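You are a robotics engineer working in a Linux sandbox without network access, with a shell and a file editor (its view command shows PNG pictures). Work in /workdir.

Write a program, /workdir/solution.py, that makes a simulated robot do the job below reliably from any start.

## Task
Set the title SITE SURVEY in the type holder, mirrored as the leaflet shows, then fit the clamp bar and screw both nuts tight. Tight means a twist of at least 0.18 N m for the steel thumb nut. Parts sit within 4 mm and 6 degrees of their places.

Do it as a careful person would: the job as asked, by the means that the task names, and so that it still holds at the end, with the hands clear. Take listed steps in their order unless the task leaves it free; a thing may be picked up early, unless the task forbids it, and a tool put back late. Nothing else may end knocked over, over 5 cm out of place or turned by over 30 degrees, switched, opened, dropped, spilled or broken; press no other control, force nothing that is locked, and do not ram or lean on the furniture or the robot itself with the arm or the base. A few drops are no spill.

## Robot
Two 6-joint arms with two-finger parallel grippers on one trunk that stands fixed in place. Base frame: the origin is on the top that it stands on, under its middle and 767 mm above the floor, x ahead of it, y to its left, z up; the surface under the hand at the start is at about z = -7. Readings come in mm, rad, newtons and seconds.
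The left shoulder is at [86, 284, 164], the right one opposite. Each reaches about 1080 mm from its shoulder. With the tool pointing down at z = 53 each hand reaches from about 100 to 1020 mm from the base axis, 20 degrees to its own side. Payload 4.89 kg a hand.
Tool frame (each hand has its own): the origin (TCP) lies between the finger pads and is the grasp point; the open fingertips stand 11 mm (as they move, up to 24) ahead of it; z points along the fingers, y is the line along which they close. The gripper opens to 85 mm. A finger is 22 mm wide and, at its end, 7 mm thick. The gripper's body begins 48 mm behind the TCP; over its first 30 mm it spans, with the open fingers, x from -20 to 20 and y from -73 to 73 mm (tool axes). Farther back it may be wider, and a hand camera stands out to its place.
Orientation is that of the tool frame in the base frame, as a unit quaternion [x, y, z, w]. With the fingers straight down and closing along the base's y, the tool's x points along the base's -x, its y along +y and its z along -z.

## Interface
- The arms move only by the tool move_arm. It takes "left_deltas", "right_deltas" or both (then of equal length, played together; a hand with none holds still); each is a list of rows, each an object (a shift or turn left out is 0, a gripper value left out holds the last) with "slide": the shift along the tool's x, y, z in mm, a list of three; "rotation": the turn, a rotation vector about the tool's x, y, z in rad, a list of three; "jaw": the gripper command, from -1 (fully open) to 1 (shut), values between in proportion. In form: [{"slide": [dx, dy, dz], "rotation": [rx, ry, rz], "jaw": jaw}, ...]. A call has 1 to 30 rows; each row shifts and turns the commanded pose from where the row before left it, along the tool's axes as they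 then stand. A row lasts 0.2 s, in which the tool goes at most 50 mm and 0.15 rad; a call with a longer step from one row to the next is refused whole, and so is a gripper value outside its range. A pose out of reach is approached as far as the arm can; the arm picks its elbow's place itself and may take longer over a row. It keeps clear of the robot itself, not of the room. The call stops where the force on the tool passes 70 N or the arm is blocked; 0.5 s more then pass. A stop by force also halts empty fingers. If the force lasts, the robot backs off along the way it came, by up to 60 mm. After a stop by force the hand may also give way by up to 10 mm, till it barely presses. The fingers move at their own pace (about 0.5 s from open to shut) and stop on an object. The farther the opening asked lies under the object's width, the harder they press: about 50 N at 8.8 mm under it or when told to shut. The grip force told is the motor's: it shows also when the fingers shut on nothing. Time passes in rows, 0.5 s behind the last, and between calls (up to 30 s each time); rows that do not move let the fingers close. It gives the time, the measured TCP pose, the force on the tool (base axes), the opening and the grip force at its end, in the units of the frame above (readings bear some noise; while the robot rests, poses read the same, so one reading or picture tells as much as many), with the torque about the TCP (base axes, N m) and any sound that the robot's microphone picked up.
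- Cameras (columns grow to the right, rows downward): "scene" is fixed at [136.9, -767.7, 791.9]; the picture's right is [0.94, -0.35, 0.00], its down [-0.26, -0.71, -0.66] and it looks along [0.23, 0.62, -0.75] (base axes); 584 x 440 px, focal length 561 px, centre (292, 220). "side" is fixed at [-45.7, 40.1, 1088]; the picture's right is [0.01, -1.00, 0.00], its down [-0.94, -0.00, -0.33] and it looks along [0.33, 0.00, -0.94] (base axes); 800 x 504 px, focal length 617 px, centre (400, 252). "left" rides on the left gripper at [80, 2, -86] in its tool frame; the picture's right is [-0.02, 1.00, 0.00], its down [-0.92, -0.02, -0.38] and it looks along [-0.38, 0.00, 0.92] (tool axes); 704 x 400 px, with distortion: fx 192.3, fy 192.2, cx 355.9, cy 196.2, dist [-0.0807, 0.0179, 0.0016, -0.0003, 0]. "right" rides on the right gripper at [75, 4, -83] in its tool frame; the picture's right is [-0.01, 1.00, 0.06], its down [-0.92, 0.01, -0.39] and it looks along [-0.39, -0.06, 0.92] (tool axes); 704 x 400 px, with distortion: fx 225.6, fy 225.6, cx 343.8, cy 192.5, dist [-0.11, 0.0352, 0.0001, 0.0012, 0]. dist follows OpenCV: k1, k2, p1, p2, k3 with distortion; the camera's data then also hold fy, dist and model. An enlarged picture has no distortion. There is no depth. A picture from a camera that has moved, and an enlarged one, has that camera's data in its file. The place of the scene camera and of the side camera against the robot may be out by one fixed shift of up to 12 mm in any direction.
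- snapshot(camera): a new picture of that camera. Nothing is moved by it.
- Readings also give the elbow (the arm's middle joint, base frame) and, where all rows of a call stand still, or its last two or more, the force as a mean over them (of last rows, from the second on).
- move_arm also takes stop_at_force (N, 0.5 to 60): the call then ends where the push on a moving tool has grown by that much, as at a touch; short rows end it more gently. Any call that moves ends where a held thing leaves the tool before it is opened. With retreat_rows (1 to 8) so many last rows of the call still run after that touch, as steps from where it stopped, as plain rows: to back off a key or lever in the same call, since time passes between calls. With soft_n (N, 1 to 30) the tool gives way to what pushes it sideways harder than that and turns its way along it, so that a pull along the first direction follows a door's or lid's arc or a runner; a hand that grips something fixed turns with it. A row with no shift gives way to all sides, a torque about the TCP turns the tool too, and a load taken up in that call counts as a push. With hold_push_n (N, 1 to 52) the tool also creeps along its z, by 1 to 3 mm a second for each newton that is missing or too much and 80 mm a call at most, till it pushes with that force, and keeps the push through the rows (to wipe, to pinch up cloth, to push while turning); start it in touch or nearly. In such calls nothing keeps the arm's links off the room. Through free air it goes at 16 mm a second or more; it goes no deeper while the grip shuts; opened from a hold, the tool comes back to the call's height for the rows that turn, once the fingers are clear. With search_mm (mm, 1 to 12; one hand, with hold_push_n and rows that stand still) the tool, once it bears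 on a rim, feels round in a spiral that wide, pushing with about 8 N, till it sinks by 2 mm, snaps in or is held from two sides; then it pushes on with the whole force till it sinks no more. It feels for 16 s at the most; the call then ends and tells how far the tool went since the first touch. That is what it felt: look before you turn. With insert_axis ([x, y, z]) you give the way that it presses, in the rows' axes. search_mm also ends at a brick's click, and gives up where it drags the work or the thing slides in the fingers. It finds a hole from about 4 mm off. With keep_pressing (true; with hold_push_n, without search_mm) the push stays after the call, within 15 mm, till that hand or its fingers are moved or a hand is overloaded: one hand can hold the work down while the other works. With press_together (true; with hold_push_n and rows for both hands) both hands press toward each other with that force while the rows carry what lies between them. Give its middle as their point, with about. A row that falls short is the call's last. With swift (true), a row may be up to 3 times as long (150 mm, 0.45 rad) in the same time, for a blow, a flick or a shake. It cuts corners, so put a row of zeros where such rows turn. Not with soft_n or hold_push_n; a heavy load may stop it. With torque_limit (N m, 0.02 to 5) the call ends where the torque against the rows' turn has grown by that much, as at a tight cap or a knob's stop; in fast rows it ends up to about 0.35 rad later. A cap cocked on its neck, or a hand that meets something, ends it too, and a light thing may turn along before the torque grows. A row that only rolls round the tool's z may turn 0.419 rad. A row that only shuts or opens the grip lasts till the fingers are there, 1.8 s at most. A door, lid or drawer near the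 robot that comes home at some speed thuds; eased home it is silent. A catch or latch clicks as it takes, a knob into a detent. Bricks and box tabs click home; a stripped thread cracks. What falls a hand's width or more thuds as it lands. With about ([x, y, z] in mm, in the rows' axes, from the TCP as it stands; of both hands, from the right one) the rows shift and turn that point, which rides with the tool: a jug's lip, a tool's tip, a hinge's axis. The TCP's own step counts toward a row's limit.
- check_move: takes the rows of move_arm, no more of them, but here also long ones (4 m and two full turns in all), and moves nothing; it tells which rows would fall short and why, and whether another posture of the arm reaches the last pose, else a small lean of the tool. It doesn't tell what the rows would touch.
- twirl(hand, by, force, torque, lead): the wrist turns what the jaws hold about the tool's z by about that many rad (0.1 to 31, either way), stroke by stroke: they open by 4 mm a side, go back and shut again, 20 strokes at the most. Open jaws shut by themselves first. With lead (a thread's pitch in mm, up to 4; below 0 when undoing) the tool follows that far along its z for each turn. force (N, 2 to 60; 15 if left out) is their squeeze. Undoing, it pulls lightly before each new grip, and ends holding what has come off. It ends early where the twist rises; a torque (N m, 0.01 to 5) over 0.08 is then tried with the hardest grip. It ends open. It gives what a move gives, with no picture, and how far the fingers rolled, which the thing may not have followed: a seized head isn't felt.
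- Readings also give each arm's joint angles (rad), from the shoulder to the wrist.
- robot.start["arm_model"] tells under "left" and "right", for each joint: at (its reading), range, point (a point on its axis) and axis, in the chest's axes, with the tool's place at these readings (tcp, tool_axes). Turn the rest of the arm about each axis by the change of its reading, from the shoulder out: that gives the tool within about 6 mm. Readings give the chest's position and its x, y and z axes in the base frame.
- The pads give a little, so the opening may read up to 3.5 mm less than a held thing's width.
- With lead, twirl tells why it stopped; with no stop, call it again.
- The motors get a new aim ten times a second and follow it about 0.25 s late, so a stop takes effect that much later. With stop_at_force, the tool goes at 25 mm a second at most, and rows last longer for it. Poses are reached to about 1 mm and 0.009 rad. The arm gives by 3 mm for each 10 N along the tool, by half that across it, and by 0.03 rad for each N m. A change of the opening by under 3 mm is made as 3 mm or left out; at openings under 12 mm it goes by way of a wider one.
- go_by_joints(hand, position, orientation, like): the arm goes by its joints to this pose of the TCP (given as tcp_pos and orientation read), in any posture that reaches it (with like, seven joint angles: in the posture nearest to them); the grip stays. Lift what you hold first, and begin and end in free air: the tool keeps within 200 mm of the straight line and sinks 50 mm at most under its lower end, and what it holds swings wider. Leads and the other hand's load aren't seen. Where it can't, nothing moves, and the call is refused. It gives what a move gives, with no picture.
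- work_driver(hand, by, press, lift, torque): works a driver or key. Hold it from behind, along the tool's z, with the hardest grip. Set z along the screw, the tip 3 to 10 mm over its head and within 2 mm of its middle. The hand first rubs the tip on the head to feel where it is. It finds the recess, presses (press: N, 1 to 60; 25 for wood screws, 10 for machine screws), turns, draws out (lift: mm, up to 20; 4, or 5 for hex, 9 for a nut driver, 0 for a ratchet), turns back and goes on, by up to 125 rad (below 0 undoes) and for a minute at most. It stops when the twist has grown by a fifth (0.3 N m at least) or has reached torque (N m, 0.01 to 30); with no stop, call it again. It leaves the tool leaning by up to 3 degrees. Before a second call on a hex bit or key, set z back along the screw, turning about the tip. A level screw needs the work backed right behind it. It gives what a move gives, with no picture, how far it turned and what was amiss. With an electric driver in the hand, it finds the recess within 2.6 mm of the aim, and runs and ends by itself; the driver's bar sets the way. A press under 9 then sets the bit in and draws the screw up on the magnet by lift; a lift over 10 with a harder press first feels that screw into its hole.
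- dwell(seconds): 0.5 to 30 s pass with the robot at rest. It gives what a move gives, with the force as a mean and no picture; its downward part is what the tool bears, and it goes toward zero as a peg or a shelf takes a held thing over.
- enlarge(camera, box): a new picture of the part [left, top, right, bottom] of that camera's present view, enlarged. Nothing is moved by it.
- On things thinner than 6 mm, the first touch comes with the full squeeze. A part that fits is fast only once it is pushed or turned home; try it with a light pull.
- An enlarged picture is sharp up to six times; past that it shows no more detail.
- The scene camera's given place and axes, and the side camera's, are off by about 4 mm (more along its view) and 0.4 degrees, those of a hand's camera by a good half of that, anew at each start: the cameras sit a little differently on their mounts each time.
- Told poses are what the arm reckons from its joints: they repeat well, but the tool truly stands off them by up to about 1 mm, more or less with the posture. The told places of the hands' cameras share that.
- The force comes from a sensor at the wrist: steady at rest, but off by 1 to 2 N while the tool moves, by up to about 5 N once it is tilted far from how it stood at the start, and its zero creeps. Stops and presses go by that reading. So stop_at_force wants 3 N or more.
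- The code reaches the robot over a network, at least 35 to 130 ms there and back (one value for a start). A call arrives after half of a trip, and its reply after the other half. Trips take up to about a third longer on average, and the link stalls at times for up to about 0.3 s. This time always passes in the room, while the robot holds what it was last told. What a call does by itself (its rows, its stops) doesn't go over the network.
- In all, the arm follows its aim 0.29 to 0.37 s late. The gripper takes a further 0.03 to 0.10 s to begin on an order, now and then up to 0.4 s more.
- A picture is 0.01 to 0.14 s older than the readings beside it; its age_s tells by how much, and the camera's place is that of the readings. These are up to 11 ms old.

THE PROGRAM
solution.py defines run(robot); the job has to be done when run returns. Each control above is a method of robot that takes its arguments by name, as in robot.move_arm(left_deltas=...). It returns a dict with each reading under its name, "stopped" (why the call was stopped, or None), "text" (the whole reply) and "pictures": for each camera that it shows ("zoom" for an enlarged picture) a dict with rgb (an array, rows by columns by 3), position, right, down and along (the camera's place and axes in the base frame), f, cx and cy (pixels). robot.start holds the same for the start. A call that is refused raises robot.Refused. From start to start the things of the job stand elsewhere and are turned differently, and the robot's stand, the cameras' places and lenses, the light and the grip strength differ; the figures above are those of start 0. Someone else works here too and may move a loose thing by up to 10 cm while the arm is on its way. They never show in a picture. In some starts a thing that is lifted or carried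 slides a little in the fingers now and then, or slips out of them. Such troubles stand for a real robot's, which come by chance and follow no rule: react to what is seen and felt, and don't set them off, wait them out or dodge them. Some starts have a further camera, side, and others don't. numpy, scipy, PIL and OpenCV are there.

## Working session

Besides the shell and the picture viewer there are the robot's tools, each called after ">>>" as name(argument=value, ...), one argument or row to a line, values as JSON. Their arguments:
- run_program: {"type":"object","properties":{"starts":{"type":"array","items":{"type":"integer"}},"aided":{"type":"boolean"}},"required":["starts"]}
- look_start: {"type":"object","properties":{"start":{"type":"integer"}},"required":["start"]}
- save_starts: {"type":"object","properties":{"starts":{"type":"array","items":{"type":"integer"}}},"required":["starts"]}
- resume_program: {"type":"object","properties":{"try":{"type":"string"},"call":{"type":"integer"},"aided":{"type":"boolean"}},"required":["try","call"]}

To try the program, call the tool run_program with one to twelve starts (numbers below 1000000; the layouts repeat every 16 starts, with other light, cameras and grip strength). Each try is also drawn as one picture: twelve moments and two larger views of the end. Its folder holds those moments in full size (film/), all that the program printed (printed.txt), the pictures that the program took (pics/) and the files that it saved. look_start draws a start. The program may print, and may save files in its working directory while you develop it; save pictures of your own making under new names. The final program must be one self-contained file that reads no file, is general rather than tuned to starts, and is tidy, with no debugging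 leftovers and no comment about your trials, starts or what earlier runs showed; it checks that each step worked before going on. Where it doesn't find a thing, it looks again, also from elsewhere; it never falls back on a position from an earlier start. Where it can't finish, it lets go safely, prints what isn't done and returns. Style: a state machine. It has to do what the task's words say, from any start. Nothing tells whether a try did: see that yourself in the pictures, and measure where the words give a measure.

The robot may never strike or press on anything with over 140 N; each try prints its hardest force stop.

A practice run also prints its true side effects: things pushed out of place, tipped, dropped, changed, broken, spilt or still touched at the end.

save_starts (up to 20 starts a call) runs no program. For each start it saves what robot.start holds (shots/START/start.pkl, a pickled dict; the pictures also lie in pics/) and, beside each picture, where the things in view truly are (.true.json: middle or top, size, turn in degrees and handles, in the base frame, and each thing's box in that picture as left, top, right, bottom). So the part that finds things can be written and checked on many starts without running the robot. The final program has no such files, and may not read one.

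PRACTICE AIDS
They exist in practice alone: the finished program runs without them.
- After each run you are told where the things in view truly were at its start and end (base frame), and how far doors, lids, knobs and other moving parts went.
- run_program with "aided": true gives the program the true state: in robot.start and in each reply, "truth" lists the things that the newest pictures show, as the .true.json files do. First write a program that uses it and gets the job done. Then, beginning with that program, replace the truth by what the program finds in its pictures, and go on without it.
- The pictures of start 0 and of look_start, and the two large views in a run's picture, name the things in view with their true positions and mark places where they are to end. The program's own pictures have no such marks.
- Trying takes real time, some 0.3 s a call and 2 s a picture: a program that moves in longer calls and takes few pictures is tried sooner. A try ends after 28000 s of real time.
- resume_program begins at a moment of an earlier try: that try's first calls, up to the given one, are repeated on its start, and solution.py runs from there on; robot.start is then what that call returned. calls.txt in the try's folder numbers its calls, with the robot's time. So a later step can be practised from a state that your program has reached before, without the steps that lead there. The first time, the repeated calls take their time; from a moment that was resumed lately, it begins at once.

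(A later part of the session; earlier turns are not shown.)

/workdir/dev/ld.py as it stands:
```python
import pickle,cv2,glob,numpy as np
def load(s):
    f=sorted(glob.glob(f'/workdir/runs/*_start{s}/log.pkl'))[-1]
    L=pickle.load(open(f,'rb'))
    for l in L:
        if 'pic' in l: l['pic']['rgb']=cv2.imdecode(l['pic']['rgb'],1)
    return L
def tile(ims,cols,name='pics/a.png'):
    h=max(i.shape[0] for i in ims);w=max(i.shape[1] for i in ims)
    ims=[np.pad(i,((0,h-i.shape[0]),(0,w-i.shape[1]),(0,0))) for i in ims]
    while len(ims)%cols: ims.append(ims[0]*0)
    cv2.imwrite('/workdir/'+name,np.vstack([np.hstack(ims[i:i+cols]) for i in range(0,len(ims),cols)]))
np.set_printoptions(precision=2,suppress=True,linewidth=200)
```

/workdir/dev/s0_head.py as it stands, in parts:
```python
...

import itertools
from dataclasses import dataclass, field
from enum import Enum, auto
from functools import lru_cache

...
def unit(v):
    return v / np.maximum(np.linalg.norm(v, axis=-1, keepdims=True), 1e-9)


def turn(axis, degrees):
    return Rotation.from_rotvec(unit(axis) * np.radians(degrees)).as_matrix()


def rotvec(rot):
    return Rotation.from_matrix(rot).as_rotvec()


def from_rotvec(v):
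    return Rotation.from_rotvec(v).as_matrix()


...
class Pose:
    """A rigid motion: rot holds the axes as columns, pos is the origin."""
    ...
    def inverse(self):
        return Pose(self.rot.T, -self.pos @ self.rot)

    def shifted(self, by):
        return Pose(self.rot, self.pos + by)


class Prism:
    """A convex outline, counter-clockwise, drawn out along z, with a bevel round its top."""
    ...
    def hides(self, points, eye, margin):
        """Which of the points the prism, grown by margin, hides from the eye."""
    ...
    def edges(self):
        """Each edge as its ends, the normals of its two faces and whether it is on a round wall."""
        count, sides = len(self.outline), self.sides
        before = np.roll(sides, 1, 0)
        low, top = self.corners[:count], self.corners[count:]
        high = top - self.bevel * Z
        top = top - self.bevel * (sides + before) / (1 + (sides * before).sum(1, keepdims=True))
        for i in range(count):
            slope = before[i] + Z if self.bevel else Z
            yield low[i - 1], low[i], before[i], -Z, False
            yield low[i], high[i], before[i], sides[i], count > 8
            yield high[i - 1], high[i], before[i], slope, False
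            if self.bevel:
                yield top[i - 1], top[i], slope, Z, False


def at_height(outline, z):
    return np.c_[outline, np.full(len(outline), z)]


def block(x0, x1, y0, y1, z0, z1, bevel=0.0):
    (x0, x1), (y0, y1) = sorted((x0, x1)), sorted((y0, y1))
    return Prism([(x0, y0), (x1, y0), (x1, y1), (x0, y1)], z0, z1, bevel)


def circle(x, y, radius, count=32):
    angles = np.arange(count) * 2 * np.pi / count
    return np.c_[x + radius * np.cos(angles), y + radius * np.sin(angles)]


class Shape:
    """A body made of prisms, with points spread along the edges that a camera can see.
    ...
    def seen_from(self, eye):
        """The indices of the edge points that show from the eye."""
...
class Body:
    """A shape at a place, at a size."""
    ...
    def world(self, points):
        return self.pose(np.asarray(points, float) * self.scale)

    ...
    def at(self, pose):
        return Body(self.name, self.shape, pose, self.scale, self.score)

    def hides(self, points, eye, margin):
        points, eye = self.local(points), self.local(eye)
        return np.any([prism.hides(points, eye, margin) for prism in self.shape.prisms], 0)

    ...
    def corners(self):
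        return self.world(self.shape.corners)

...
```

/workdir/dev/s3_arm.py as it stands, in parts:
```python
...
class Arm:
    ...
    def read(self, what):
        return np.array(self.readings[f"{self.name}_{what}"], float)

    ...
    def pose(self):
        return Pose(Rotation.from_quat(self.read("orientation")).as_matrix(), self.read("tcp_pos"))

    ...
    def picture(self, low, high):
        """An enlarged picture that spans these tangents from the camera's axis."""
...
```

View /workdir/pics/a.png

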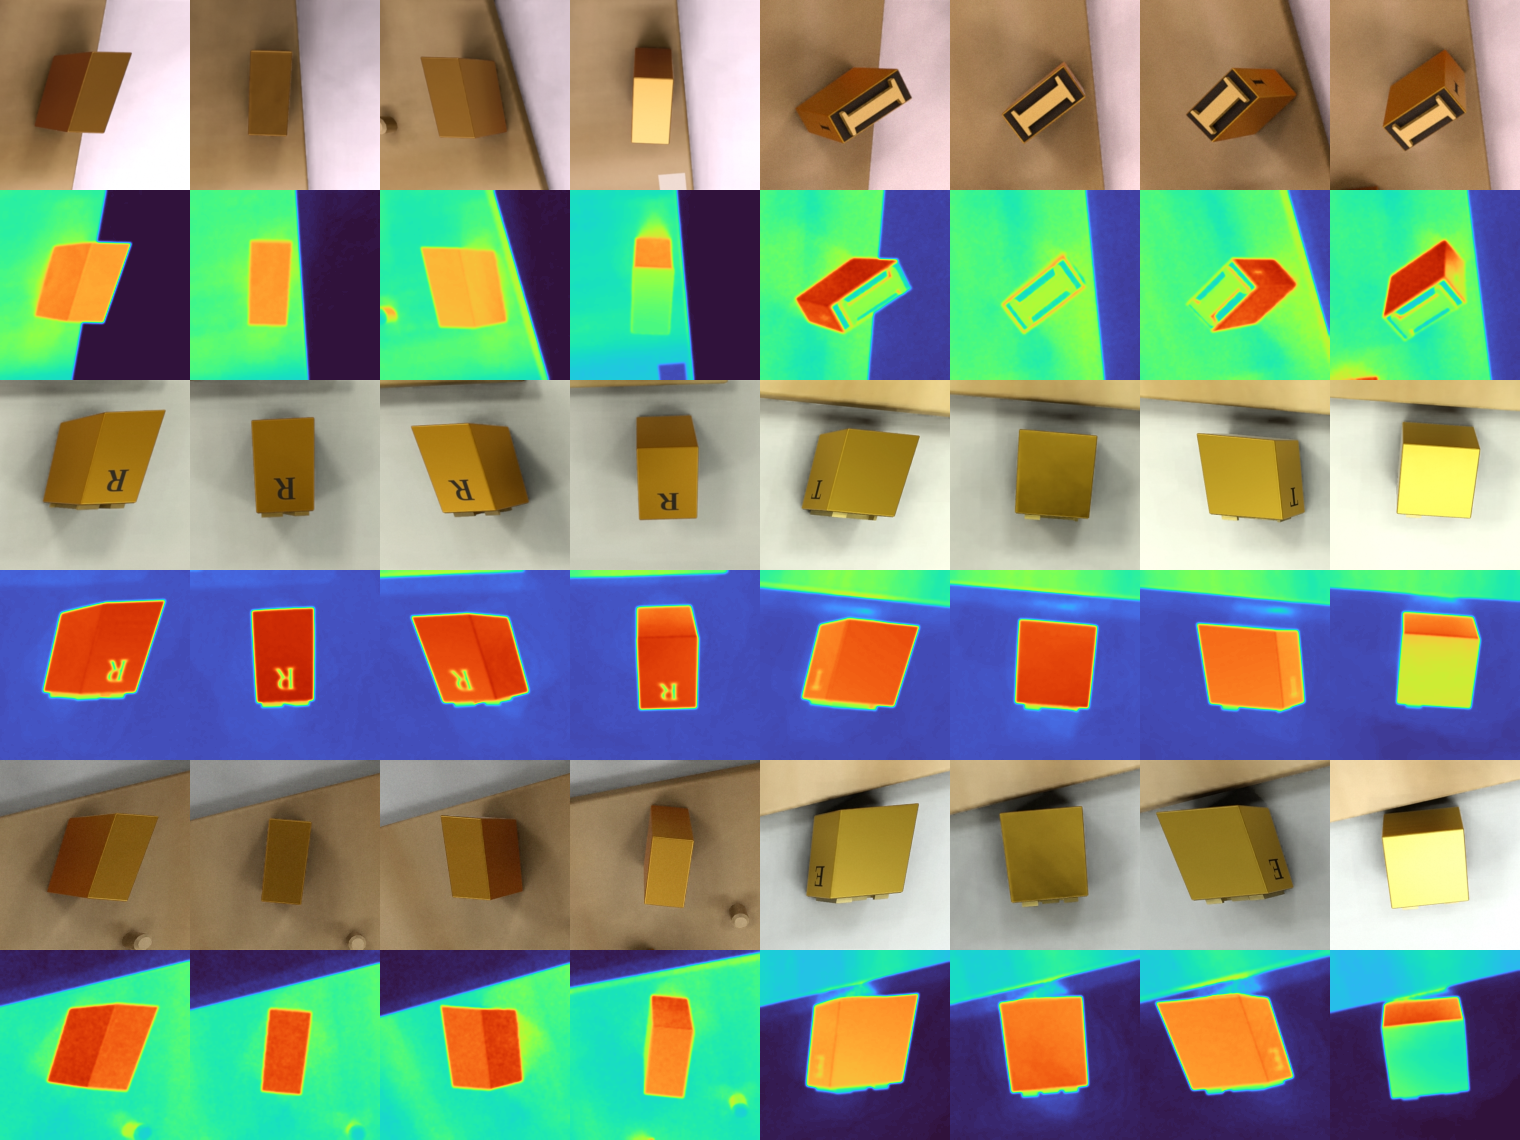

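```bash
cd /workdir/dev; sed -i 's/yield low\[i\], high\[i\], before\[i\], sides\[i\], count > 8/yield low[i], high[i], before[i], sides[i], before[i] @ sides[i] > 0.85/' s0_head.py
cat > s2_vision.py <<'E'

# ---------------------------------------------------------------- pictures and edge fitting


def camera_pose(picture):
    axes = np.c_[picture["right"], picture["down"], picture["along"]]
    return Pose(from_rotvec(rotvec(axes)), picture["position"])


class View:
    """An enlarged picture of a hand's camera, with the hand that stands in it."""

    def __init__(self, picture, tool, mount, gap):
        self.rgb, self.f = picture["rgb"], picture["f"]
        self.centre = np.array([picture["cx"], picture["cy"]]) - 0.5
        self.tool, self.pose = tool, tool @ mount
        self.eye = self.pose.pos
        self.hand = Body("hand", gripper_shape(round(gap)), tool)

    @cached_property
    def smooth(self):
        return cv2.GaussianBlur(np.sqrt(self.rgb.astype(np.float32) + 10), (0, 0), 0.9)

    @cached_property
    def grain(self):
        """The step in colour that an edge has to exceed."""
        steps = np.linalg.norm(self.smooth[::3, 2:] - self.smooth[::3, :-2], axis=2)
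        return max(0.12, 2.5 * float(np.median(steps)))

    @cached_property
    def structure(self):
        """The products xx, xy and yy of the colour gradient at each pixel."""
        dx, dy = (cv2.Sobel(self.smooth, cv2.CV_32F, *order, scale=0.25) for order in ((1, 0), (0, 1)))
        return cv2.GaussianBlur(np.dstack([(dx * dx).sum(2), (dx * dy).sum(2), (dy * dy).sum(2)]), (0, 0), 1)

    def project(self, points):
        local = (points - self.eye) @ self.pose.rot
        return self.centre + self.f * local[..., :2] / np.maximum(local[..., 2:], 1)

    def rays(self, pixels):
        return unit(at_height((np.atleast_2d(pixels) - self.centre) / self.f, 1.0) @ self.pose.rot.T)

    def on_level(self, pixels, z):
        rays = self.rays(pixels)
        return self.eye + rays * (z - self.eye[2]) / np.minimum(rays[:, 2:], -0.05)

    def pixels_per_mm(self, point):
        return self.f / max((point - self.eye) @ self.pose.rot[:, 2], 30)

    def shows(self, points, others=()):
        pixels = self.project(points)
        shown = np.all((pixels > 3) & (pixels < np.array(self.rgb.shape[1::-1]) - 4), 1)
        for body in (self.hand, *others):
            shown[shown] = ~body.hides(points[shown], self.eye, 0.7)
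        return shown


def sample(image, pixels):
    """The image's values at a two-dimensional array of pixels."""
    pixels = pixels.astype(np.float32)
    return cv2.remap(image, pixels[..., 0], pixels[..., 1], cv2.INTER_LINEAR, borderMode=cv2.BORDER_REPLICATE)


def match_edges(view, body, reach, others):
    """Seeks the body's edges within reach (mm) of where they should show.

    Returns the edge points that were found, the normals of the planes through the eye and the
    found edges, and how many points should show.
    """
    seen = body.shape.seen_from(body.local(view.eye))
    seen = seen[view.shows(body.world(body.shape.points[seen]), others)]
    if not len(seen):
        return np.zeros((0, 3)), np.zeros((0, 3)), 0
    points = body.world(body.shape.points[seen])
    pixels = view.project(points)
    along = unit(view.project(points + 0.1 * body.shape.tangents[seen] @ body.pose.rot.T) - pixels)
    across = np.c_[-along[:, 1], along[:, 0]]
    span = reach * view.pixels_per_mm(points.mean(0)) + 1
    offsets = np.arange(-int(span) - 2, int(span) + 3)
    lines = pixels[:, None] + offsets[None, :, None] * across[:, None]
    profile = np.mean([sample(view.smooth, lines + k * along[:, None]) for k in (-2, 0, 2)], 0)
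    step = np.linalg.norm(profile[:, 2:] - profile[:, :-2], axis=2)
    left, peak, right, offsets = step[:, :-2], step[:, 1:-1], step[:, 2:], offsets[2:-2]
    merit = ((peak >= left) & (peak > right) & (peak > view.grain)) * np.sqrt(peak)
    merit = merit * np.exp(-(offsets / span) ** 2)
    found = np.flatnonzero(merit.max(1) > 0)
    best = found, merit.argmax(1)[found]
    bend = np.minimum(left[best] - 2 * peak[best] + right[best], -1e-6)
    shift = offsets[best[1]] + 0.5 * (left[best] - right[best]) / bend
    edge = pixels[found] + shift[:, None] * across[found]
    return points[found], unit(np.cross(view.rays(edge), view.rays(edge + along[found]))), len(seen)


def fit(body, views, reaches, slack, others=()):
    """Moves the body onto the edges in the views, in rounds of shrinking reach.

    slack is how far it may be out: along and about its own axes (mm, degrees) and in size.
    The score of the result is the share of its edge points that lie on an edge.
    """
    stiffness = 1 / np.square(np.r_[slack[:3], np.radians(slack[3:6]), slack[6]] + 1e-7)
    moved = np.zeros(7)
    body = body.at(body.pose)
    for reach in reaches:
        rows, misses, expected = [], [], 0
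        for view in views:
            points, normals, count = match_edges(view, body, reach, others)
            local, normal = body.local(points), normals @ body.pose.rot
            rows.append(np.c_[normal, body.scale * np.cross(local, normal), (local * normal).sum(1)])
            misses.append((normals * (points - view.eye)).sum(1))
            expected += count
        rows, misses, change = np.vstack(rows), np.concatenate(misses), np.zeros(7)
        for _ in range(4):
            weighted = rows.T * 4 / (1 + ((misses + rows @ change) / (0.4 * reach)) ** 2)
            change = -np.linalg.solve(weighted @ rows + np.diag(stiffness), weighted @ misses + stiffness * moved)
        moved += change
        body.pose = body.pose @ Pose(from_rotvec(change[3:6]), change[:3])
        body.scale += change[6]
        body.score = np.count_nonzero(np.abs(misses + rows @ change) < 0.7 * reach) / max(expected, 20)
    return body

E
sed -i 's/^from functools import lru_cache/from functools import cached_property, lru_cache/' s0_head.py
cat > s1_parts.py <<'E'

# ---------------------------------------------------------------- the gripper

PAD_HALF_WIDTH, PAD_LENGTH, PAD_THICKNESS = 11.0, 37.5, 7.6


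def tip_ahead(gap):
    """How far the fingertips stand ahead of the TCP; the fingers swing on parallel links."""
    return np.sqrt(57.17 ** 2 - (gap / 2 - 5.44) ** 2) - 32.53


@lru_cache(None)
def gripper_shape(gap):
    tip, half = tip_ahead(gap), gap / 2
    prisms = [block(-20, 20, -73, 73, -78, -46), block(-40, 40, -62, 62, -150, -70)]
    for s in (-1, 1):
        prisms += [block(-PAD_HALF_WIDTH, PAD_HALF_WIDTH, s * half, s * (half + PAD_THICKNESS), tip - PAD_LENGTH, tip),
                   block(-8, 8, s * half, s * (half + 14), tip - PAD_LENGTH, tip - 5),
                   block(-14, 14, s * (half + 1), s * (half + 36), -48, tip - 35),
                   block(-19, 19, s * (half + 1), s * min(half + 50, 73), -48, tip - 52)]
    return Shape(prisms, 6.0)

E
cat > lib.py <<'E'
import glob
for _f in sorted(glob.glob('/workdir/dev/s[0-9]*_*.py')): exec(compile(open(_f).read(),_f,'exec'))
from ld import *
def mk(l,fix=Pose()):
    if 'tool' in l: v=View(l['pic'],Pose(*l['tool']),Pose(*l['mount'])@fix,l['gap'])
    else:
        t=Pose(l['R'],l['p']);v=View(l['pic'],t,t.inverse()@camera_pose(l['pic'])@fix,l['gap'])
    v.l=l;return v
def draw(v,bs,others=(),k=1,crop=None,raw=False):
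    im=cv2.resize(v.rgb[:,:,::-1].copy(),None,fx=k,fy=k,interpolation=cv2.INTER_CUBIC if k>=1 else cv2.INTER_AREA)
    for b,col in zip(bs,[(0,255,0),(255,0,255),(255,255,0)]*9):
        idx=b.shape.seen_from(b.local(v.eye));P=b.world(b.shape.points[idx])
        if not raw: P=P[v.shows(P,others)]
        for u in (v.project(P)+.5)*k-.5: cv2.circle(im,(int(u[0]*16),int(u[1]*16)),12,col,-1,cv2.LINE_AA,4)
    if crop:
        c=(v.project(bs[0].corners.mean(0))*k);im=cv2.getRectSubPix(im,(crop,crop),(float(c[0]),float(c[1])))
    return im
def measure(build,d,groups,reaches,slack,names,pri=None):
    """groups: [(body,views)], shared dims d"""
    d=np.array(d,float)
    for reach in reaches:
        sh=build(d);D=np.array([(build(d+1e-5*e).points-sh.points)/1e-5 for e in np.eye(len(d))])
        Js,rs=[],[];n=len(groups)
        for g,(b,V) in enumerate(groups):
            b.shape=sh
            for v in V:
                P,M,_=match_edges(v,b,reach,())
                if not len(P): continue
                loc=b.local(P);idx=np.linalg.norm(loc[:,None]-sh.points,axis=2).argmin(1);m=M@b.pose.rot
                O=np.zeros((len(P),6*n));O[:,6*g:6*g+6]=np.c_[m,b.scale*np.cross(loc,m)]
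                Js.append(np.c_[b.scale*np.einsum('knj,nj->nk',D[:,idx],m),O]);rs.append((M*(P-v.eye)).sum(1))
        J=np.vstack(Js);r=np.concatenate(rs);x=np.zeros(J.shape[1])
        p=np.r_[np.ones(len(d))*.5 if pri is None else pri,np.tile(1/(np.r_[slack[:3],np.radians(slack[3:6])]+1e-7)**2,n)]
        for _ in range(4):
            w=1/(1+((r+J@x)/(.4*reach))**2);x=-np.linalg.solve(J.T@(J*w[:,None])+np.diag(p),J.T@(w*r))
        d+=x[:len(d)]
        for (b,V),c in zip(groups,x[len(d):].reshape(-1,6)): b.pose=b.pose@Pose(from_rotvec(c[3:]),c[:3])
    for b,V in groups: b.shape=build(d)
    print(dict(zip(names.split(),d.round(2).tolist())),'mad %.3f'%np.median(abs(r)))
    return d
NOHAND=Body('n',Shape([block(0,1,0,1,0,1)],1),Pose(pos=[0,0,-999]))
E
cat > t1.py <<'E'
from lib import *
LOG=pickle.load(open('../runs/004_start0/log.pkl','rb'))
def pads(gap):
  def build(d):
    x1,x0,tip,back,r,h,sil,th,yc=d;t=tip_ahead(gap)+tip;h=h+gap/2
    a=np.radians(np.arange(0,91,18));arc=r*np.c_[np.cos(a),np.sin(a)]
    out=np.vstack([[x0,t-back],[x1,t-back],arc+[x1-r,t-r],arc[::-1]*[-1,1]+[x0+r,t-r]])
    return Shape([Prism(out,yc+h,yc+h+sil),Prism(out,yc+h+sil+1e-3,yc+h+th),Prism(out,yc-h-sil,yc-h),Prism(out,yc-h-th,yc-h-sil-1e-3)],1)
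  return build
ims=[]
for arm in('right','left'):
    fix=Pose(*pickle.load(open(f'fix0_{arm}.pkl','rb')))
    for g in(85,55,30):
        V=[mk(l,fix) for l in LOG if l['tag']=='fing' and l['arm']==arm and abs(l['gap']-g)<2]
        for v in V: v.hand=NOHAND
        b=Body('p',None,V[0].tool@Pose(turn(X,90)))
        measure(pads(V[0].l['gap']),[11,-11,0,37.5,4,0,1.4,7.6,0],[(b,V)],[1.5,1,1,.6,.6,.4,.3,.3],np.zeros(6),'x1 x0 tip back r h sil th yc')
        if g!=55: ims.append(draw(V[0],[b]))
tile(ims,2)
E
python3 t1.py
```

```text
{'x1': 11.26, 'x0': -10.61, 'tip': -0.33, 'back': 37.27, 'r': 4.84, 'h': -0.19, 'sil': 1.56, 'th': 6.59, 'yc': -0.39} mad 0.044
{'x1': 11.25, 'x0': -10.73, 'tip': -0.45, 'back': 37.24, 'r': 4.76, 'h': -0.19, 'sil': 1.55, 'th': 6.57, 'yc': -0.3} mad 0.039
{'x1': 11.07, 'x0': -11.05, 'tip': -0.95, 'back': 37.36, 'r': 4.89, 'h': -0.03, 'sil': 1.55, 'th': 6.56, 'yc': -0.24} mad 0.043
{'x1': 11.28, 'x0': -10.56, 'tip': -0.28, 'back': 37.3, 'r': 4.87, 'h': 0.09, 'sil': 1.55, 'th': 6.62, 'yc': -0.35} mad 0.013
{'x1': 11.25, 'x0': -10.65, 'tip': -0.38, 'back': 37.36, 'r': 5.01, 'h': 0.03, 'sil': 1.54, 'th': 6.61, 'yc': -0.26} mad 0.013
{'x1': 11.17, 'x0': -10.79, 'tip': -0.44, 'back': 37.3, 'r': 4.96, 'h': 0.01, 'sil': 1.54, 'th': 6.61, 'yc': -0.35} mad 0.012
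```

View /workdir/pics/a.png

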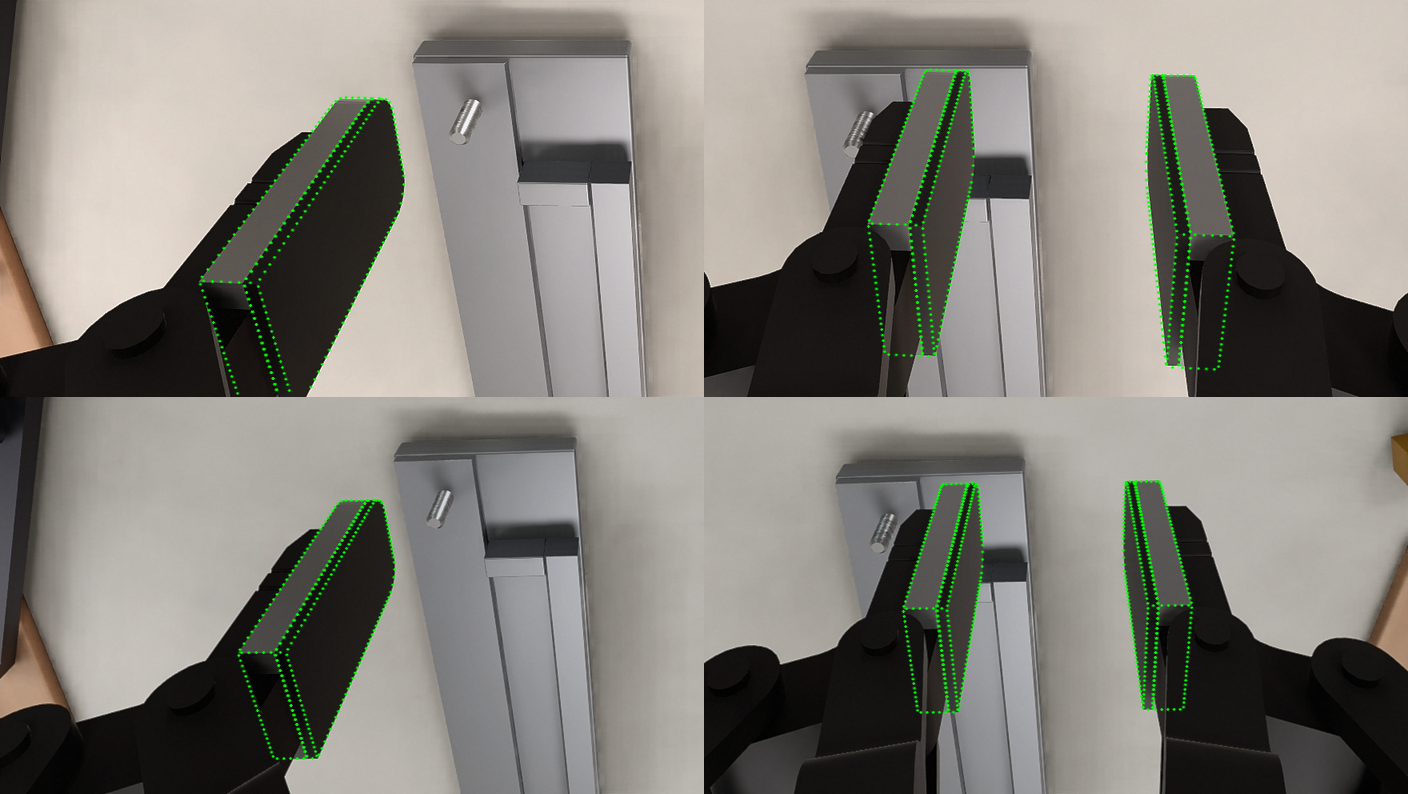

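```bash
cd /workdir/dev; python3 - <<'E'
s=open('s1_parts.py').read()
s=s.replace("11.0, 37.5, 7.6","11.0, 37.3, 6.6").replace("- 32.53","- 32.85")
s+='''
def pads_body(tool, gap):
    """The two finger pads in detail, as a mark for the hand's camera."""
    tip, half, radius, rubber = tip_ahead(gap), gap / 2, 4.9, 1.55
    arc = circle(PAD_HALF_WIDTH - radius, tip - radius, radius, 20)[:6]
    back = [(-PAD_HALF_WIDTH, tip - PAD_LENGTH), (PAD_HALF_WIDTH, tip - PAD_LENGTH)]
    outline = np.vstack([back, arc, arc[::-1] * (-1, 1)])
    layers = [sorted((s * (half + a), s * (half + b)))
              for s in (-1, 1) for a, b in ((0, rubber), (rubber, PAD_THICKNESS))]
    return Body("pads", Shape([Prism(outline, *layer) for layer in layers], 1.5), tool @ Pose(turn(X, 90)))

'''
open('s1_parts.py','w').write(s)
s=open('s2_vision.py').read()
s=s.replace('''        self.hand = Body("hand", gripper_shape(round(gap)), tool)
''','''        self.screens = [Body("hand", gripper_shape(round(gap)), tool)]

    def reduced(self, point, pixels_per_mm):
        """The same view with no more than this resolution at the point."""
        factor = min(1.0, pixels_per_mm / self.pixels_per_mm(point))
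        view = copy.copy(self)
        for cached in ("smooth", "grain", "structure"):
            view.__dict__.pop(cached, None)
        view.rgb = cv2.resize(self.rgb, None, fx=factor, fy=factor, interpolation=cv2.INTER_AREA)
        view.f, view.centre = self.f * factor, (self.centre + 0.5) * factor - 0.5
        return view
''').replace("for body in (self.hand, *others):","for body in (*self.screens, *others):")
s=s.replace('''        return shown

''','''        return shown

    def edge_support(self, pixels, directions):
        """From 0 to 1, how clearly an edge that runs this way in space shows at each pixel."""
        local = directions @ self.pose.rot
        u, v = (self.f * local[..., i] - (pixels[..., i] - self.centre[i]) * local[..., 2] for i in (0, 1))
        xx, xy, yy = cv2.split(sample(self.structure, pixels))
        along = (u * u * xx + 2 * u * v * xy + v * v * yy) / (u * u + v * v + 1e-6)
        return np.maximum(xx + yy - 6 * along, 0) / (xx + yy + (1.5 * self.grain) ** 2)

''')
s=s.replace('''def match_edges(''','''def showing(view, body, others):
    """The body's edge points that show in the view, and their directions."""
    seen = body.shape.seen_from(body.local(view.eye))
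    points = body.world(body.shape.points[seen])
    shown = view.shows(points, others)
    return points[shown], body.shape.tangents[seen[shown]] @ body.pose.rot.T


def grid(step, *spans):
    axes = [np.arange(-int(span / step), int(span / step) + 1) * step for span in spans]
    return np.stack(np.meshgrid(*axes, indexing="ij"), -1).reshape(-1, len(spans))


def seek(guesses, views, step, spans, others=()):
    """Shifts each guess over a grid in its own axes; returns the one that the edges support best."""
    views = [view.reduced(guesses[0].pose.pos, 2.5 / step) for view in views]
    results = []
    for body in guesses:
        shifts = grid(step, *spans) @ body.pose.rot.T
        total, count = np.zeros(len(shifts)), 0
        for view in views:
            points, directions = showing(view, body, others)
            if len(points):
                pick = np.linspace(0, len(points) - 1, min(len(points), 150)).astype(int)
                pixels = view.project(points[pick] + shifts[:, None])
                total += view.edge_support(pixels, directions[pick]).mean(1) * len(points)
                count += len(points)
        results.append(body.at(body.pose.shifted(shifts[total.argmax()])))
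        results[-1].score = total.max() / max(count, 20)
    return best_of(results)


def best_of(bodies):
    return max(bodies, key=lambda body: body.score)


def match_edges(''')
a=s.index("    seen = body.shape.seen_from(body.local(view.eye))\n    seen = seen[");b=s.index("    across = np.c_")
s=s[:a]+'''    points, directions = showing(view, body, others)
    if not len(points):
        return points, points, 0
    pixels = view.project(points)
    along = unit(view.project(points + 0.1 * directions) - pixels)
'''+s[b:]
s=s.replace("along[found]))), len(seen)","along[found]))), len(points)")
s+='''
def true_mount(views, gap):
    """Where the camera truly sits on the tool, judged by the finger pads in its views."""
    for view in views:
        view.screens = []
    told = pads_body(views[0].tool, gap)
    starts = [seek([told], views, 0.7, (4.5, 5.5, 4.5)), told]
    seen = best_of([fit(start, views, (1.0, 0.7, 0.5, 0.3, 0.3), (5, 5, 5, 0.3, 0.3, 0.3, 0)) for start in starts])
    return views[0].tool.inverse() @ told.pose @ seen.pose.inverse() @ views[0].pose, seen.score

'''
open('s2_vision.py','w').write(s)
s=open('s0_head.py').read().replace("import itertools","import copy\nimport itertools");open('s0_head.py','w').write(s)
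open('lib.py','a').write('''
def dataset(s):
    L=[l for l in load(s) if 'pic' in l];fix={}
    for arm in('left','right'):
        V=[mk(l) for l in L if l['tag']=='fing' and l['arm']==arm and l['gap']>80]
        m,sc=true_mount(V,V[0].l['gap']);fix[arm]=Pose(*V[0].l['mount']).inverse()@m;fix[arm].score=sc
    return [mk(l,fix[l['arm']]) for l in L],fix
def groups(V):
    G={}
    for v in V:
        if 'thing' in v.l: G.setdefault((v.l['tag'],tuple(v.l['thing']['centre']),v.l['arm']),[]).append(v)
    return [(g[0].l['thing'],g) for g in G.values()]
''')
open('s1_parts.py','a').write('''
# ---------------------------------------------------------------- the parts, at their nominal size

FLOOR, LEDGE, FENCE_TOP, STUD_TOP = 11.0, 14.1, 21.2, 28.5
FENCE_Y, STOP_X = 18.75, 81.2
STUDS = np.array([[112.1, -14.85, STUD_TOP], [-112.1, -14.85, STUD_TOP]])
HOLDER = Shape([block(-128, 128, -32, 32, 0, FLOOR, 0.85),
                block(-128, 128, -32, -2.77, FLOOR, LEDGE, 1.0),
                block(-91.1, 91.1, FENCE_Y, 32, FLOOR, FENCE_TOP, 1.0),
                *(block(s * 81.6, s * 90.1, -2.45, FENCE_Y, FLOOR, 20.4) for s in (-1, 1)),
                *(Prism(circle(x, y, 3.0, 16), LEDGE, top, 1.05) for x, y, top in STUDS)], 2.5)
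''')
E
cat > t2.py <<'E'
from lib import *
import time
for s in(0,3,26,29):
    t0=time.time();V,fix=dataset(s)
    for a,f in fix.items(): print(s,a,f.pos,np.degrees(rotvec(f.rot)),round(f.score,2))
    for t,g in groups(V):
        if 'holder' in t['name']:
            b=Body('h',HOLDER,Pose(turn(Z,t['yaw']),[*t['centre'][:2],t['foot_top_z'][0]]),t['size'][0]/256)
            out=[]
            for vs in(g,g[:2],g[2:4],g[2:]):
                if not vs: continue
                c=fit(b,vs,(2,1.5,1,.7,.5,.4,.3),(9,9,9,.3,.3,9,.05 if vs is g else 0))
                if vs is g: b=c;print('   ',c.pose.pos,round(c.scale*256,2),t['size'][0],t['foot_top_z'],round(c.score,2),end=' | ')
                else: d=b.pose.inverse()@c.pose;print(d.pos,np.degrees(rotvec(d.rot)),end=' ')
            print()
E
python3 t2.py
```

```text
0 left [ 1.28  0.77 -2.72] [-0.08 -0.02 -0.06] 0.97
0 right [ 0.48 -0.42 -0.24] [-0.12 -0.02  0.23] 1.0
    [351.28 -39.36  -5.56] 244.92 246.0 [-7.0, 21.0] 0.76 | [ 0.5   0.12 -0.57] [-0.06  0.04  0.  ] [-0.15 -0.16 -0.53] [-0.18  0.26 -0.03] [-0.28 -0.17 -0.37] [-0.19  0.05 -0.02] 
    [351.07 -39.69  -6.13] 245.23 246.0 [-7.0, 21.0] 0.63 | [0.27 0.31 0.02] [ 0.16  0.15 -0.02] [ 0.   -0.12 -0.01] [-0.05  0.18 -0.01] [-0.09 -0.12 -0.2 ] [-0.13  0.   -0.01] 
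3 left [2.23 1.35 2.25] [ 0.01  0.02 -0.11] 0.97
3 right [-0.03 -1.    0.3 ] [ 0.13 -0.15  0.01] 1.0
    [348.83  24.64 -10.29] 252.74 247.0 [-8.0, 20.0] 0.3 | [ 0.15  0.4  -1.23] [ 0.3  -0.36  0.  ] [-0.66 -0.32 -1.68] [ 0.13 -0.25  0.01] [-0.37 -0.33 -1.45] [-0.   -0.23  0.01] 
    [348.13  26.19  -7.1 ] 246.48 247.0 [-8.0, 20.0] 0.47 | [ 0.58  0.27 -0.64] [-0.2  -0.06 -0.05] [-0.01 -0.21 -0.11] [-0.33 -0.03  0.  ] [-0.07 -0.15 -0.29] [-0.08 -0.02  0.  ] 
26 left [-2.66  1.6  -2.62] [ 0.04 -0.02 -0.02] 0.96
26 right [0.4  2.14 0.58] [-0.1  -0.07  0.2 ] 0.99
    [451.2   45.96  -0.84] 248.78 252.0 [-3.0, 25.0] 0.78 | [ 1.01 -0.02  0.47] [ 0.08  0.08 -0.02] [-0.02 -0.02  0.04] [-0.09  0.19  0.01] [-0.02 -0.02  0.04] [-0.09  0.19  0.01] 
    [451.65  45.35   1.02] 248.05 252.0 [-3.0, 25.0] 0.75 | [ 0.04  0.02 -0.01] [0.07 0.08 0.  ] 
29 left [0.3  0.03 2.71] [-0.01 -0.08 -0.1 ] 1.0
29 right [-0.24 -0.09 -1.57] [-0.05 -0.13 -0.11] 0.99
    [384.43  25.06   1.12] 250.06 255.0 [-3.0, 25.0] 0.8 | [-0.06  0.02  0.04] [ 0.09 -0.08 -0.  ] 
    [383.01  25.06  -2.35] 253.89 255.0 [-3.0, 25.0] 0.56 | [-0.4   0.05 -0.05] [-0.15 -0.14  0.  ] [ 0.39 -0.49 -0.53] [-0.32 -0.05 -0.01] [ 0.35 -0.43 -0.73] [-0.24 -0.04  0.01] 
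```

```bash
cd /workdir/dev
cat > s2b_pieces.py <<'E'

# ---------------------------------------------------------------- telling the type pieces


@lru_cache(None)
def box_turns():
    """A grid of all the ways that a box can stand, the level ones first."""
    leans = grid(4.0, 44, 44)
    leans = leans[np.argsort(np.linalg.norm(leans, axis=1))][:400]
    leans = from_rotvec(np.radians(at_height(leans, 0)))
    return (leans[:, None] @ np.array([turn(Z, yaw) for yaw in range(0, 90, 2)])).reshape(-1, 3, 3)


def likely_turns(views, middle, count=4):
    """The sets of box axes that explain most of the straight edges near the middle."""
    turns, detector = box_turns().astype(np.float32), cv2.createLineSegmentDetector()
    votes = np.zeros(len(turns))
    for view, channel in itertools.product(views, (0, 2)):
        lines = detector.detect(np.clip(view.smooth[..., channel] * 19 - 55, 0, 255).astype(np.uint8))[0]
        if lines is None:
            continue
        a, b = lines[:, 0, :2], lines[:, 0, 2:]
        lengths = np.linalg.norm(b - a, axis=1) / view.pixels_per_mm(middle)
        away = np.linalg.norm((a + b) / 2 - view.project(middle), axis=1) / view.pixels_per_mm(middle)
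        near = (lengths > 4) & (lengths < 30) & (away < 24)
        if near.any():
            normals = unit(np.cross(view.rays(a[near]), view.rays(b[near]))).astype(np.float32)
            breadth = np.sqrt(1.001 - (unit(middle - view.eye) @ turns) ** 2).astype(np.float32)
            misfit = (np.abs(normals @ turns) / breadth[:, None]).min(2)
            votes += np.exp(-(misfit / 0.04) ** 2) @ lengths[near]
    votes[:45] *= 1.1
    chosen = []
    for _ in range(count):
        chosen.append(box_turns()[votes.argmax()])
        votes[np.abs(chosen[-1].T @ turns).max(2).min(1) > np.cos(np.radians(9))] = -1
    return chosen


def likely_boxes(views, middle, rot, scale):
    """For a box with these axes, the best place for each size of piece: (support, size, pose)."""
    half = 27
    side = 2 * half + 1
    frame = Pose(rot, middle)
    voxels = frame(grid(1.0, half, half, half) * scale).reshape(-1, side, 3)
    sums, counts = {}, {}
    for view in views:
        pixels, eye = view.project(voxels), frame.inverse()(view.eye)
        for axis in range(3):
            running = view.edge_support(pixels, rot[:, axis]).reshape(side, side, side).cumsum(axis, np.float32)
            a, b = (axis + 1) % 3, (axis + 2) % 3
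            for i, j in itertools.product((0, 1), repeat=2):
                if eye[a] * (2 * i - 1) > 12 or eye[b] * (2 * j - 1) > 12:
                    sums[axis, i, j] = sums.get((axis, i, j), 0) + running
                    counts[axis, i, j] = counts.get((axis, i, j), 0) + 1
    boxes = []
    for narrow, width in itertools.product(range(3), range(10, 21)):
        size = np.full(3, 21)
        size[narrow] = width
        total, length = 0, 0
        for (axis, i, j), running in sums.items():
            for end, sign in ((0, -1), (1, 1)):
                corner = np.roll([end, i, j], axis) * size
                total = total + sign * running[tuple(slice(c, c + side - s) for c, s in zip(corner, size))]
            length += counts[axis, i, j] * size[axis]
        corner = np.array(np.unravel_index(total.argmax(), total.shape))
        boxes.append((total.max() / length, size, Pose(rot, frame((corner + size / 2 - half) * scale))))
    return boxes

E
cat > t3.py <<'E'
from lib import *
import time
ims=[];out=[]
rng=np.random.default_rng(0)
for s in(0,3,26,29):
    V,fix=dataset(s);G=groups(V)
    scale=[t['size'][0] for t,g in G if 'holder' in t['name']][0]/256
    for t,g in G:
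        if 'brass' not in t['name'] or len(g)<3: continue
        t0=time.time();mid=np.array(t['centre'])+rng.uniform(-6,6,3)
        R=likely_turns([v.reduced(mid,6) for v in g],mid);t1=time.time()
        red=[v.reduced(mid,3.5) for v in g]
        B=[max(likely_boxes(red,mid,r,scale),key=lambda b:b[0]) for r in R]
        sc,size,pose=max(B,key=lambda b:b[0])
        b=Body('b',Shape([block(*np.c_[-size/2,size/2].ravel())],1.5),pose,scale)
        if s in(26,29):print(s,t['name'][-1],np.array([x[0] for x in B]),size,pose.pos-t['centre'],round(t1-t0,1),round(time.time()-t1,1))
        ims.append(draw(g[0],[b],k=3.3/g[0].pixels_per_mm(mid),crop=140));out.append((s,t,size,pose.rot,pose.pos))
tile(ims,11);pickle.dump(out,open('boxes.pkl','wb'))
E
python3 t3.py
```

```text
26 s [0.8  0.4  0.49 0.33] [13 21 21] [ 0.34 -0.03 -0.35] 0.2 0.4
26 t [0.84 0.56 0.68 0.61] [21 21 14] [-0.59 -0.07  1.46] 0.2 0.3
26 e [0.84 0.62 0.6  0.52] [14 21 21] [ 0.43 -0.46 -0.91] 0.2 0.3
26 s [0.74 0.5  0.52 0.41] [13 21 21] [ 0.17  0.06 -0.7 ] 0.2 0.4
26 v [0.8  0.51 0.36 0.39] [21 17 21] [ 0.24  0.24 -1.39] 0.2 0.4
26 e [0.83 0.61 0.58 0.54] [21 14 21] [ 0.97 -0.4  -0.91] 0.2 0.4
26 y [0.87 0.56 0.61 0.6 ] [18 21 21] [ 0.21 -0.94 -0.73] 0.2 0.4
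26 n [0.74 0.57 0.55 0.62] [20 21 21] [ 0.46  0.24 -1.73] 0.2 0.4
26 o [0.82 0.57 0.56 0.46] [21 20 21] [ 0.74  0.09 -0.35] 0.2 0.4
26 i [0.83 0.56 0.5  0.45] [10 21 21] [0.3  0.4  0.74] 0.1 0.4
26 e [0.84 0.47 0.43 0.35] [10 21 21] [ 0.24 -0.18 -0.1 ] 0.1 0.3
26 u [0.8  0.58 0.53 0.52] [16 21 21] [0.4  0.59 0.59] 0.2 0.3
26 r [0.86 0.56 0.57 0.45] [16 21 21] [-0.35  0.27  1.7 ] 0.1 0.3
26 l [0.7  0.48 0.45 0.37] [11 21 21] [-0.12 -0.7   0.21] 0.2 0.4
29 t [0.82 0.63 0.67 0.58] [15 21 21] [ 0.58 -0.17  0.11] 0.1 0.3
29 e [0.82 0.59 0.5  0.62] [21 21 13] [1.12 0.61 0.39] 0.2 0.3
29 s [0.82 0.56 0.51 0.41] [13 21 21] [1.31 1.3  0.97] 0.2 0.3
29 u [0.84 0.47 0.38 0.49] [17 21 21] [1.72 0.62 0.15] 0.2 0.3
29 r [0.84 0.57 0.49 0.52] [16 21 21] [ 1.11  0.09 -0.05] 0.2 0.3
29 y [0.89 0.64 0.48 0.63] [21 18 21] [ 1.43 -0.05  0.02] 0.2 0.3
29 n [0.76 0.48 0.52 0.47] [21 19 21] [0.66 0.11 0.13] 0.2 0.3
29 o [0.76 0.57 0.6  0.61] [21 21 20] [1.12 0.66 0.73] 0.2 0.3
29 e [0.73 0.4  0.39 0.49] [11 21 21] [-0.1   0.31  0.99] 0.1 0.4
29 v [0.68 0.49 0.45 0.31] [21 18 21] [ 0.24  0.69 -0.52] 0.2 0.3
29 e [0.71 0.51 0.46 0.43] [21 13 21] [-0.61 -0.03 -0.57] 0.2 0.3
29 l [0.69 0.5  0.43 0.5 ] [21 12 21] [-0.06  0.04 -0.06] 0.2 0.3
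```

View /workdir/pics/a.png

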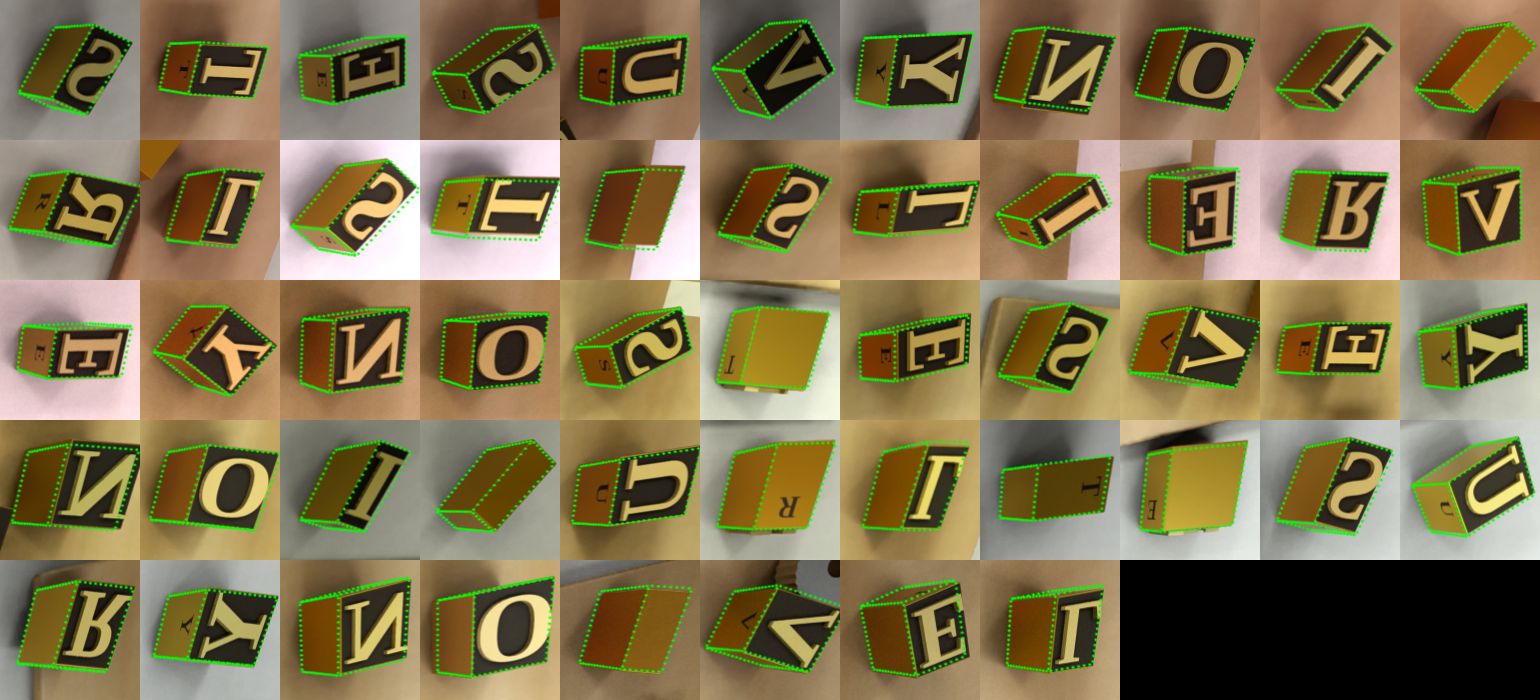

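```bash
cd /workdir/dev; cat > t4.py <<'E'
from lib import *
import io,contextlib
W=dict(s=13,i=10,t=15,e=14,u=17,r=16,v=18,y=19,n=20,o=20,l=12,_=11)
boxes={(s,tuple(t['centre'])):p for s,t,_,_,p in pickle.load(open('boxes.pkl','rb'))}
def build(d): return Shape([block(-d[0]/2,d[0]/2,-d[1]/2,d[1]/2,-d[2]/2,d[2]/2)],1)
GR={}
for s in(0,26,29):
    V,fix=dataset(s);G=groups(V)
    scale=[t['size'][0] for t,g in G if 'holder' in t['name']][0]/256
    for t,g in G:
        if 'brass' not in t['name'] or len(g)<4 or t['tilt']>0: continue
        k='_' if 'space' in t['name'] else t['name'][-1]
        GR.setdefault(k,[]).append((Body(k,None,Pose(turn(Z,t['yaw']),boxes[s,tuple(t['centre'])]),scale),g))
tops=[];marks=[];OUT={}
for k,gr in GR.items():
    print(k,len(gr),end=' ');d=measure(build,[W[k],21.08,21.3],gr,[1,.7,.5,.4,.3,.3],np.ones(6)*9,'w d h')
    u,w=np.meshgrid(np.arange(-110,111)/10,np.arange(110,-111,-1)/10)
    def top(z):
        I=[]
        for b,g in gr:
            for v in g:
                im=sample(v.rgb.astype(np.float32),v.project(b.world(np.dstack([u,w,u*0+z]))))[...,2]
                m=(abs(u)<d[0]/2-.6)&(abs(w)<9.9);lo,hi=np.percentile(im[m],[25,90]);I.append(np.clip((im-lo)/(hi-lo),0,1)*m)
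        return np.array(I)
    if k=='_': continue
    zs=np.arange(11,14,.1);z=zs[np.argmin([top(z).std(0).mean() for z in zs])];print('   glyph z',round(z,1))
    T=np.median(top(12.5),0);tops.append(np.dstack([T*255]*3).astype(np.uint8))
    I=[];a,c=np.meshgrid(np.arange(-110,111)/25,np.arange(110,-111,-1)/25+6)
    for b,g in gr:
        for v in g:
            for sg in(-1,1):
                if unit(b.local(v.eye)-[0,sg*10.5,6])[1]*sg>.25:
                    im=sample(v.rgb.astype(np.float32),v.project(b.world(np.dstack([-sg*a,a*0+sg*d[1]/2,c]))))[...,0];I.append(im/np.median(im))
    M=np.clip(np.mean(I,0),0,1);marks.append(np.dstack([M*255]*3).astype(np.uint8));OUT[k]=(d,T,M)
tile([cv2.resize(i,(140,140),interpolation=cv2.INTER_AREA) for i in tops+marks],11);pickle.dump(OUT,open('glyphs.pkl','wb'))
E
python3 t4.py
```

```text
t 1 {'w': 14.73, 'd': 20.79, 'h': 21.49} mad 0.077
   glyph z 12.4
e 4 {'w': 13.49, 'd': 20.44, 'h': 22.54} mad 0.114
   glyph z 12.7
s 4 {'w': 12.48, 'd': 20.76, 'h': 22.21} mad 0.102
   glyph z 12.5
u 3 {'w': 16.49, 'd': 20.55, 'h': 22.11} mad 0.100
   glyph z 12.5
y 3 {'w': 18.43, 'd': 20.67, 'h': 22.04} mad 0.088
   glyph z 12.2
n 3 {'w': 20.45, 'd': 19.77, 'h': 22.39} mad 0.109
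   glyph z 12.5
o 3 {'w': 20.5, 'd': 20.31, 'h': 22.13} mad 0.095
   glyph z 12.5
i 2 {'w': 9.52, 'd': 20.79, 'h': 22.34} mad 0.078
   glyph z 12.5
_ 3 {'w': 10.79, 'd': 20.87, 'h': 19.87} mad 0.063
r 2 {'w': 15.61, 'd': 20.53, 'h': 22.13} mad 0.064
   glyph z 12.3
l 3 {'w': 11.04, 'd': 20.1, 'h': 23.72} mad 0.082
   glyph z 13.4
v 2 {'w': 17.36, 'd': 20.59, 'h': 22.48} mad 0.106
   glyph z 12.7
```

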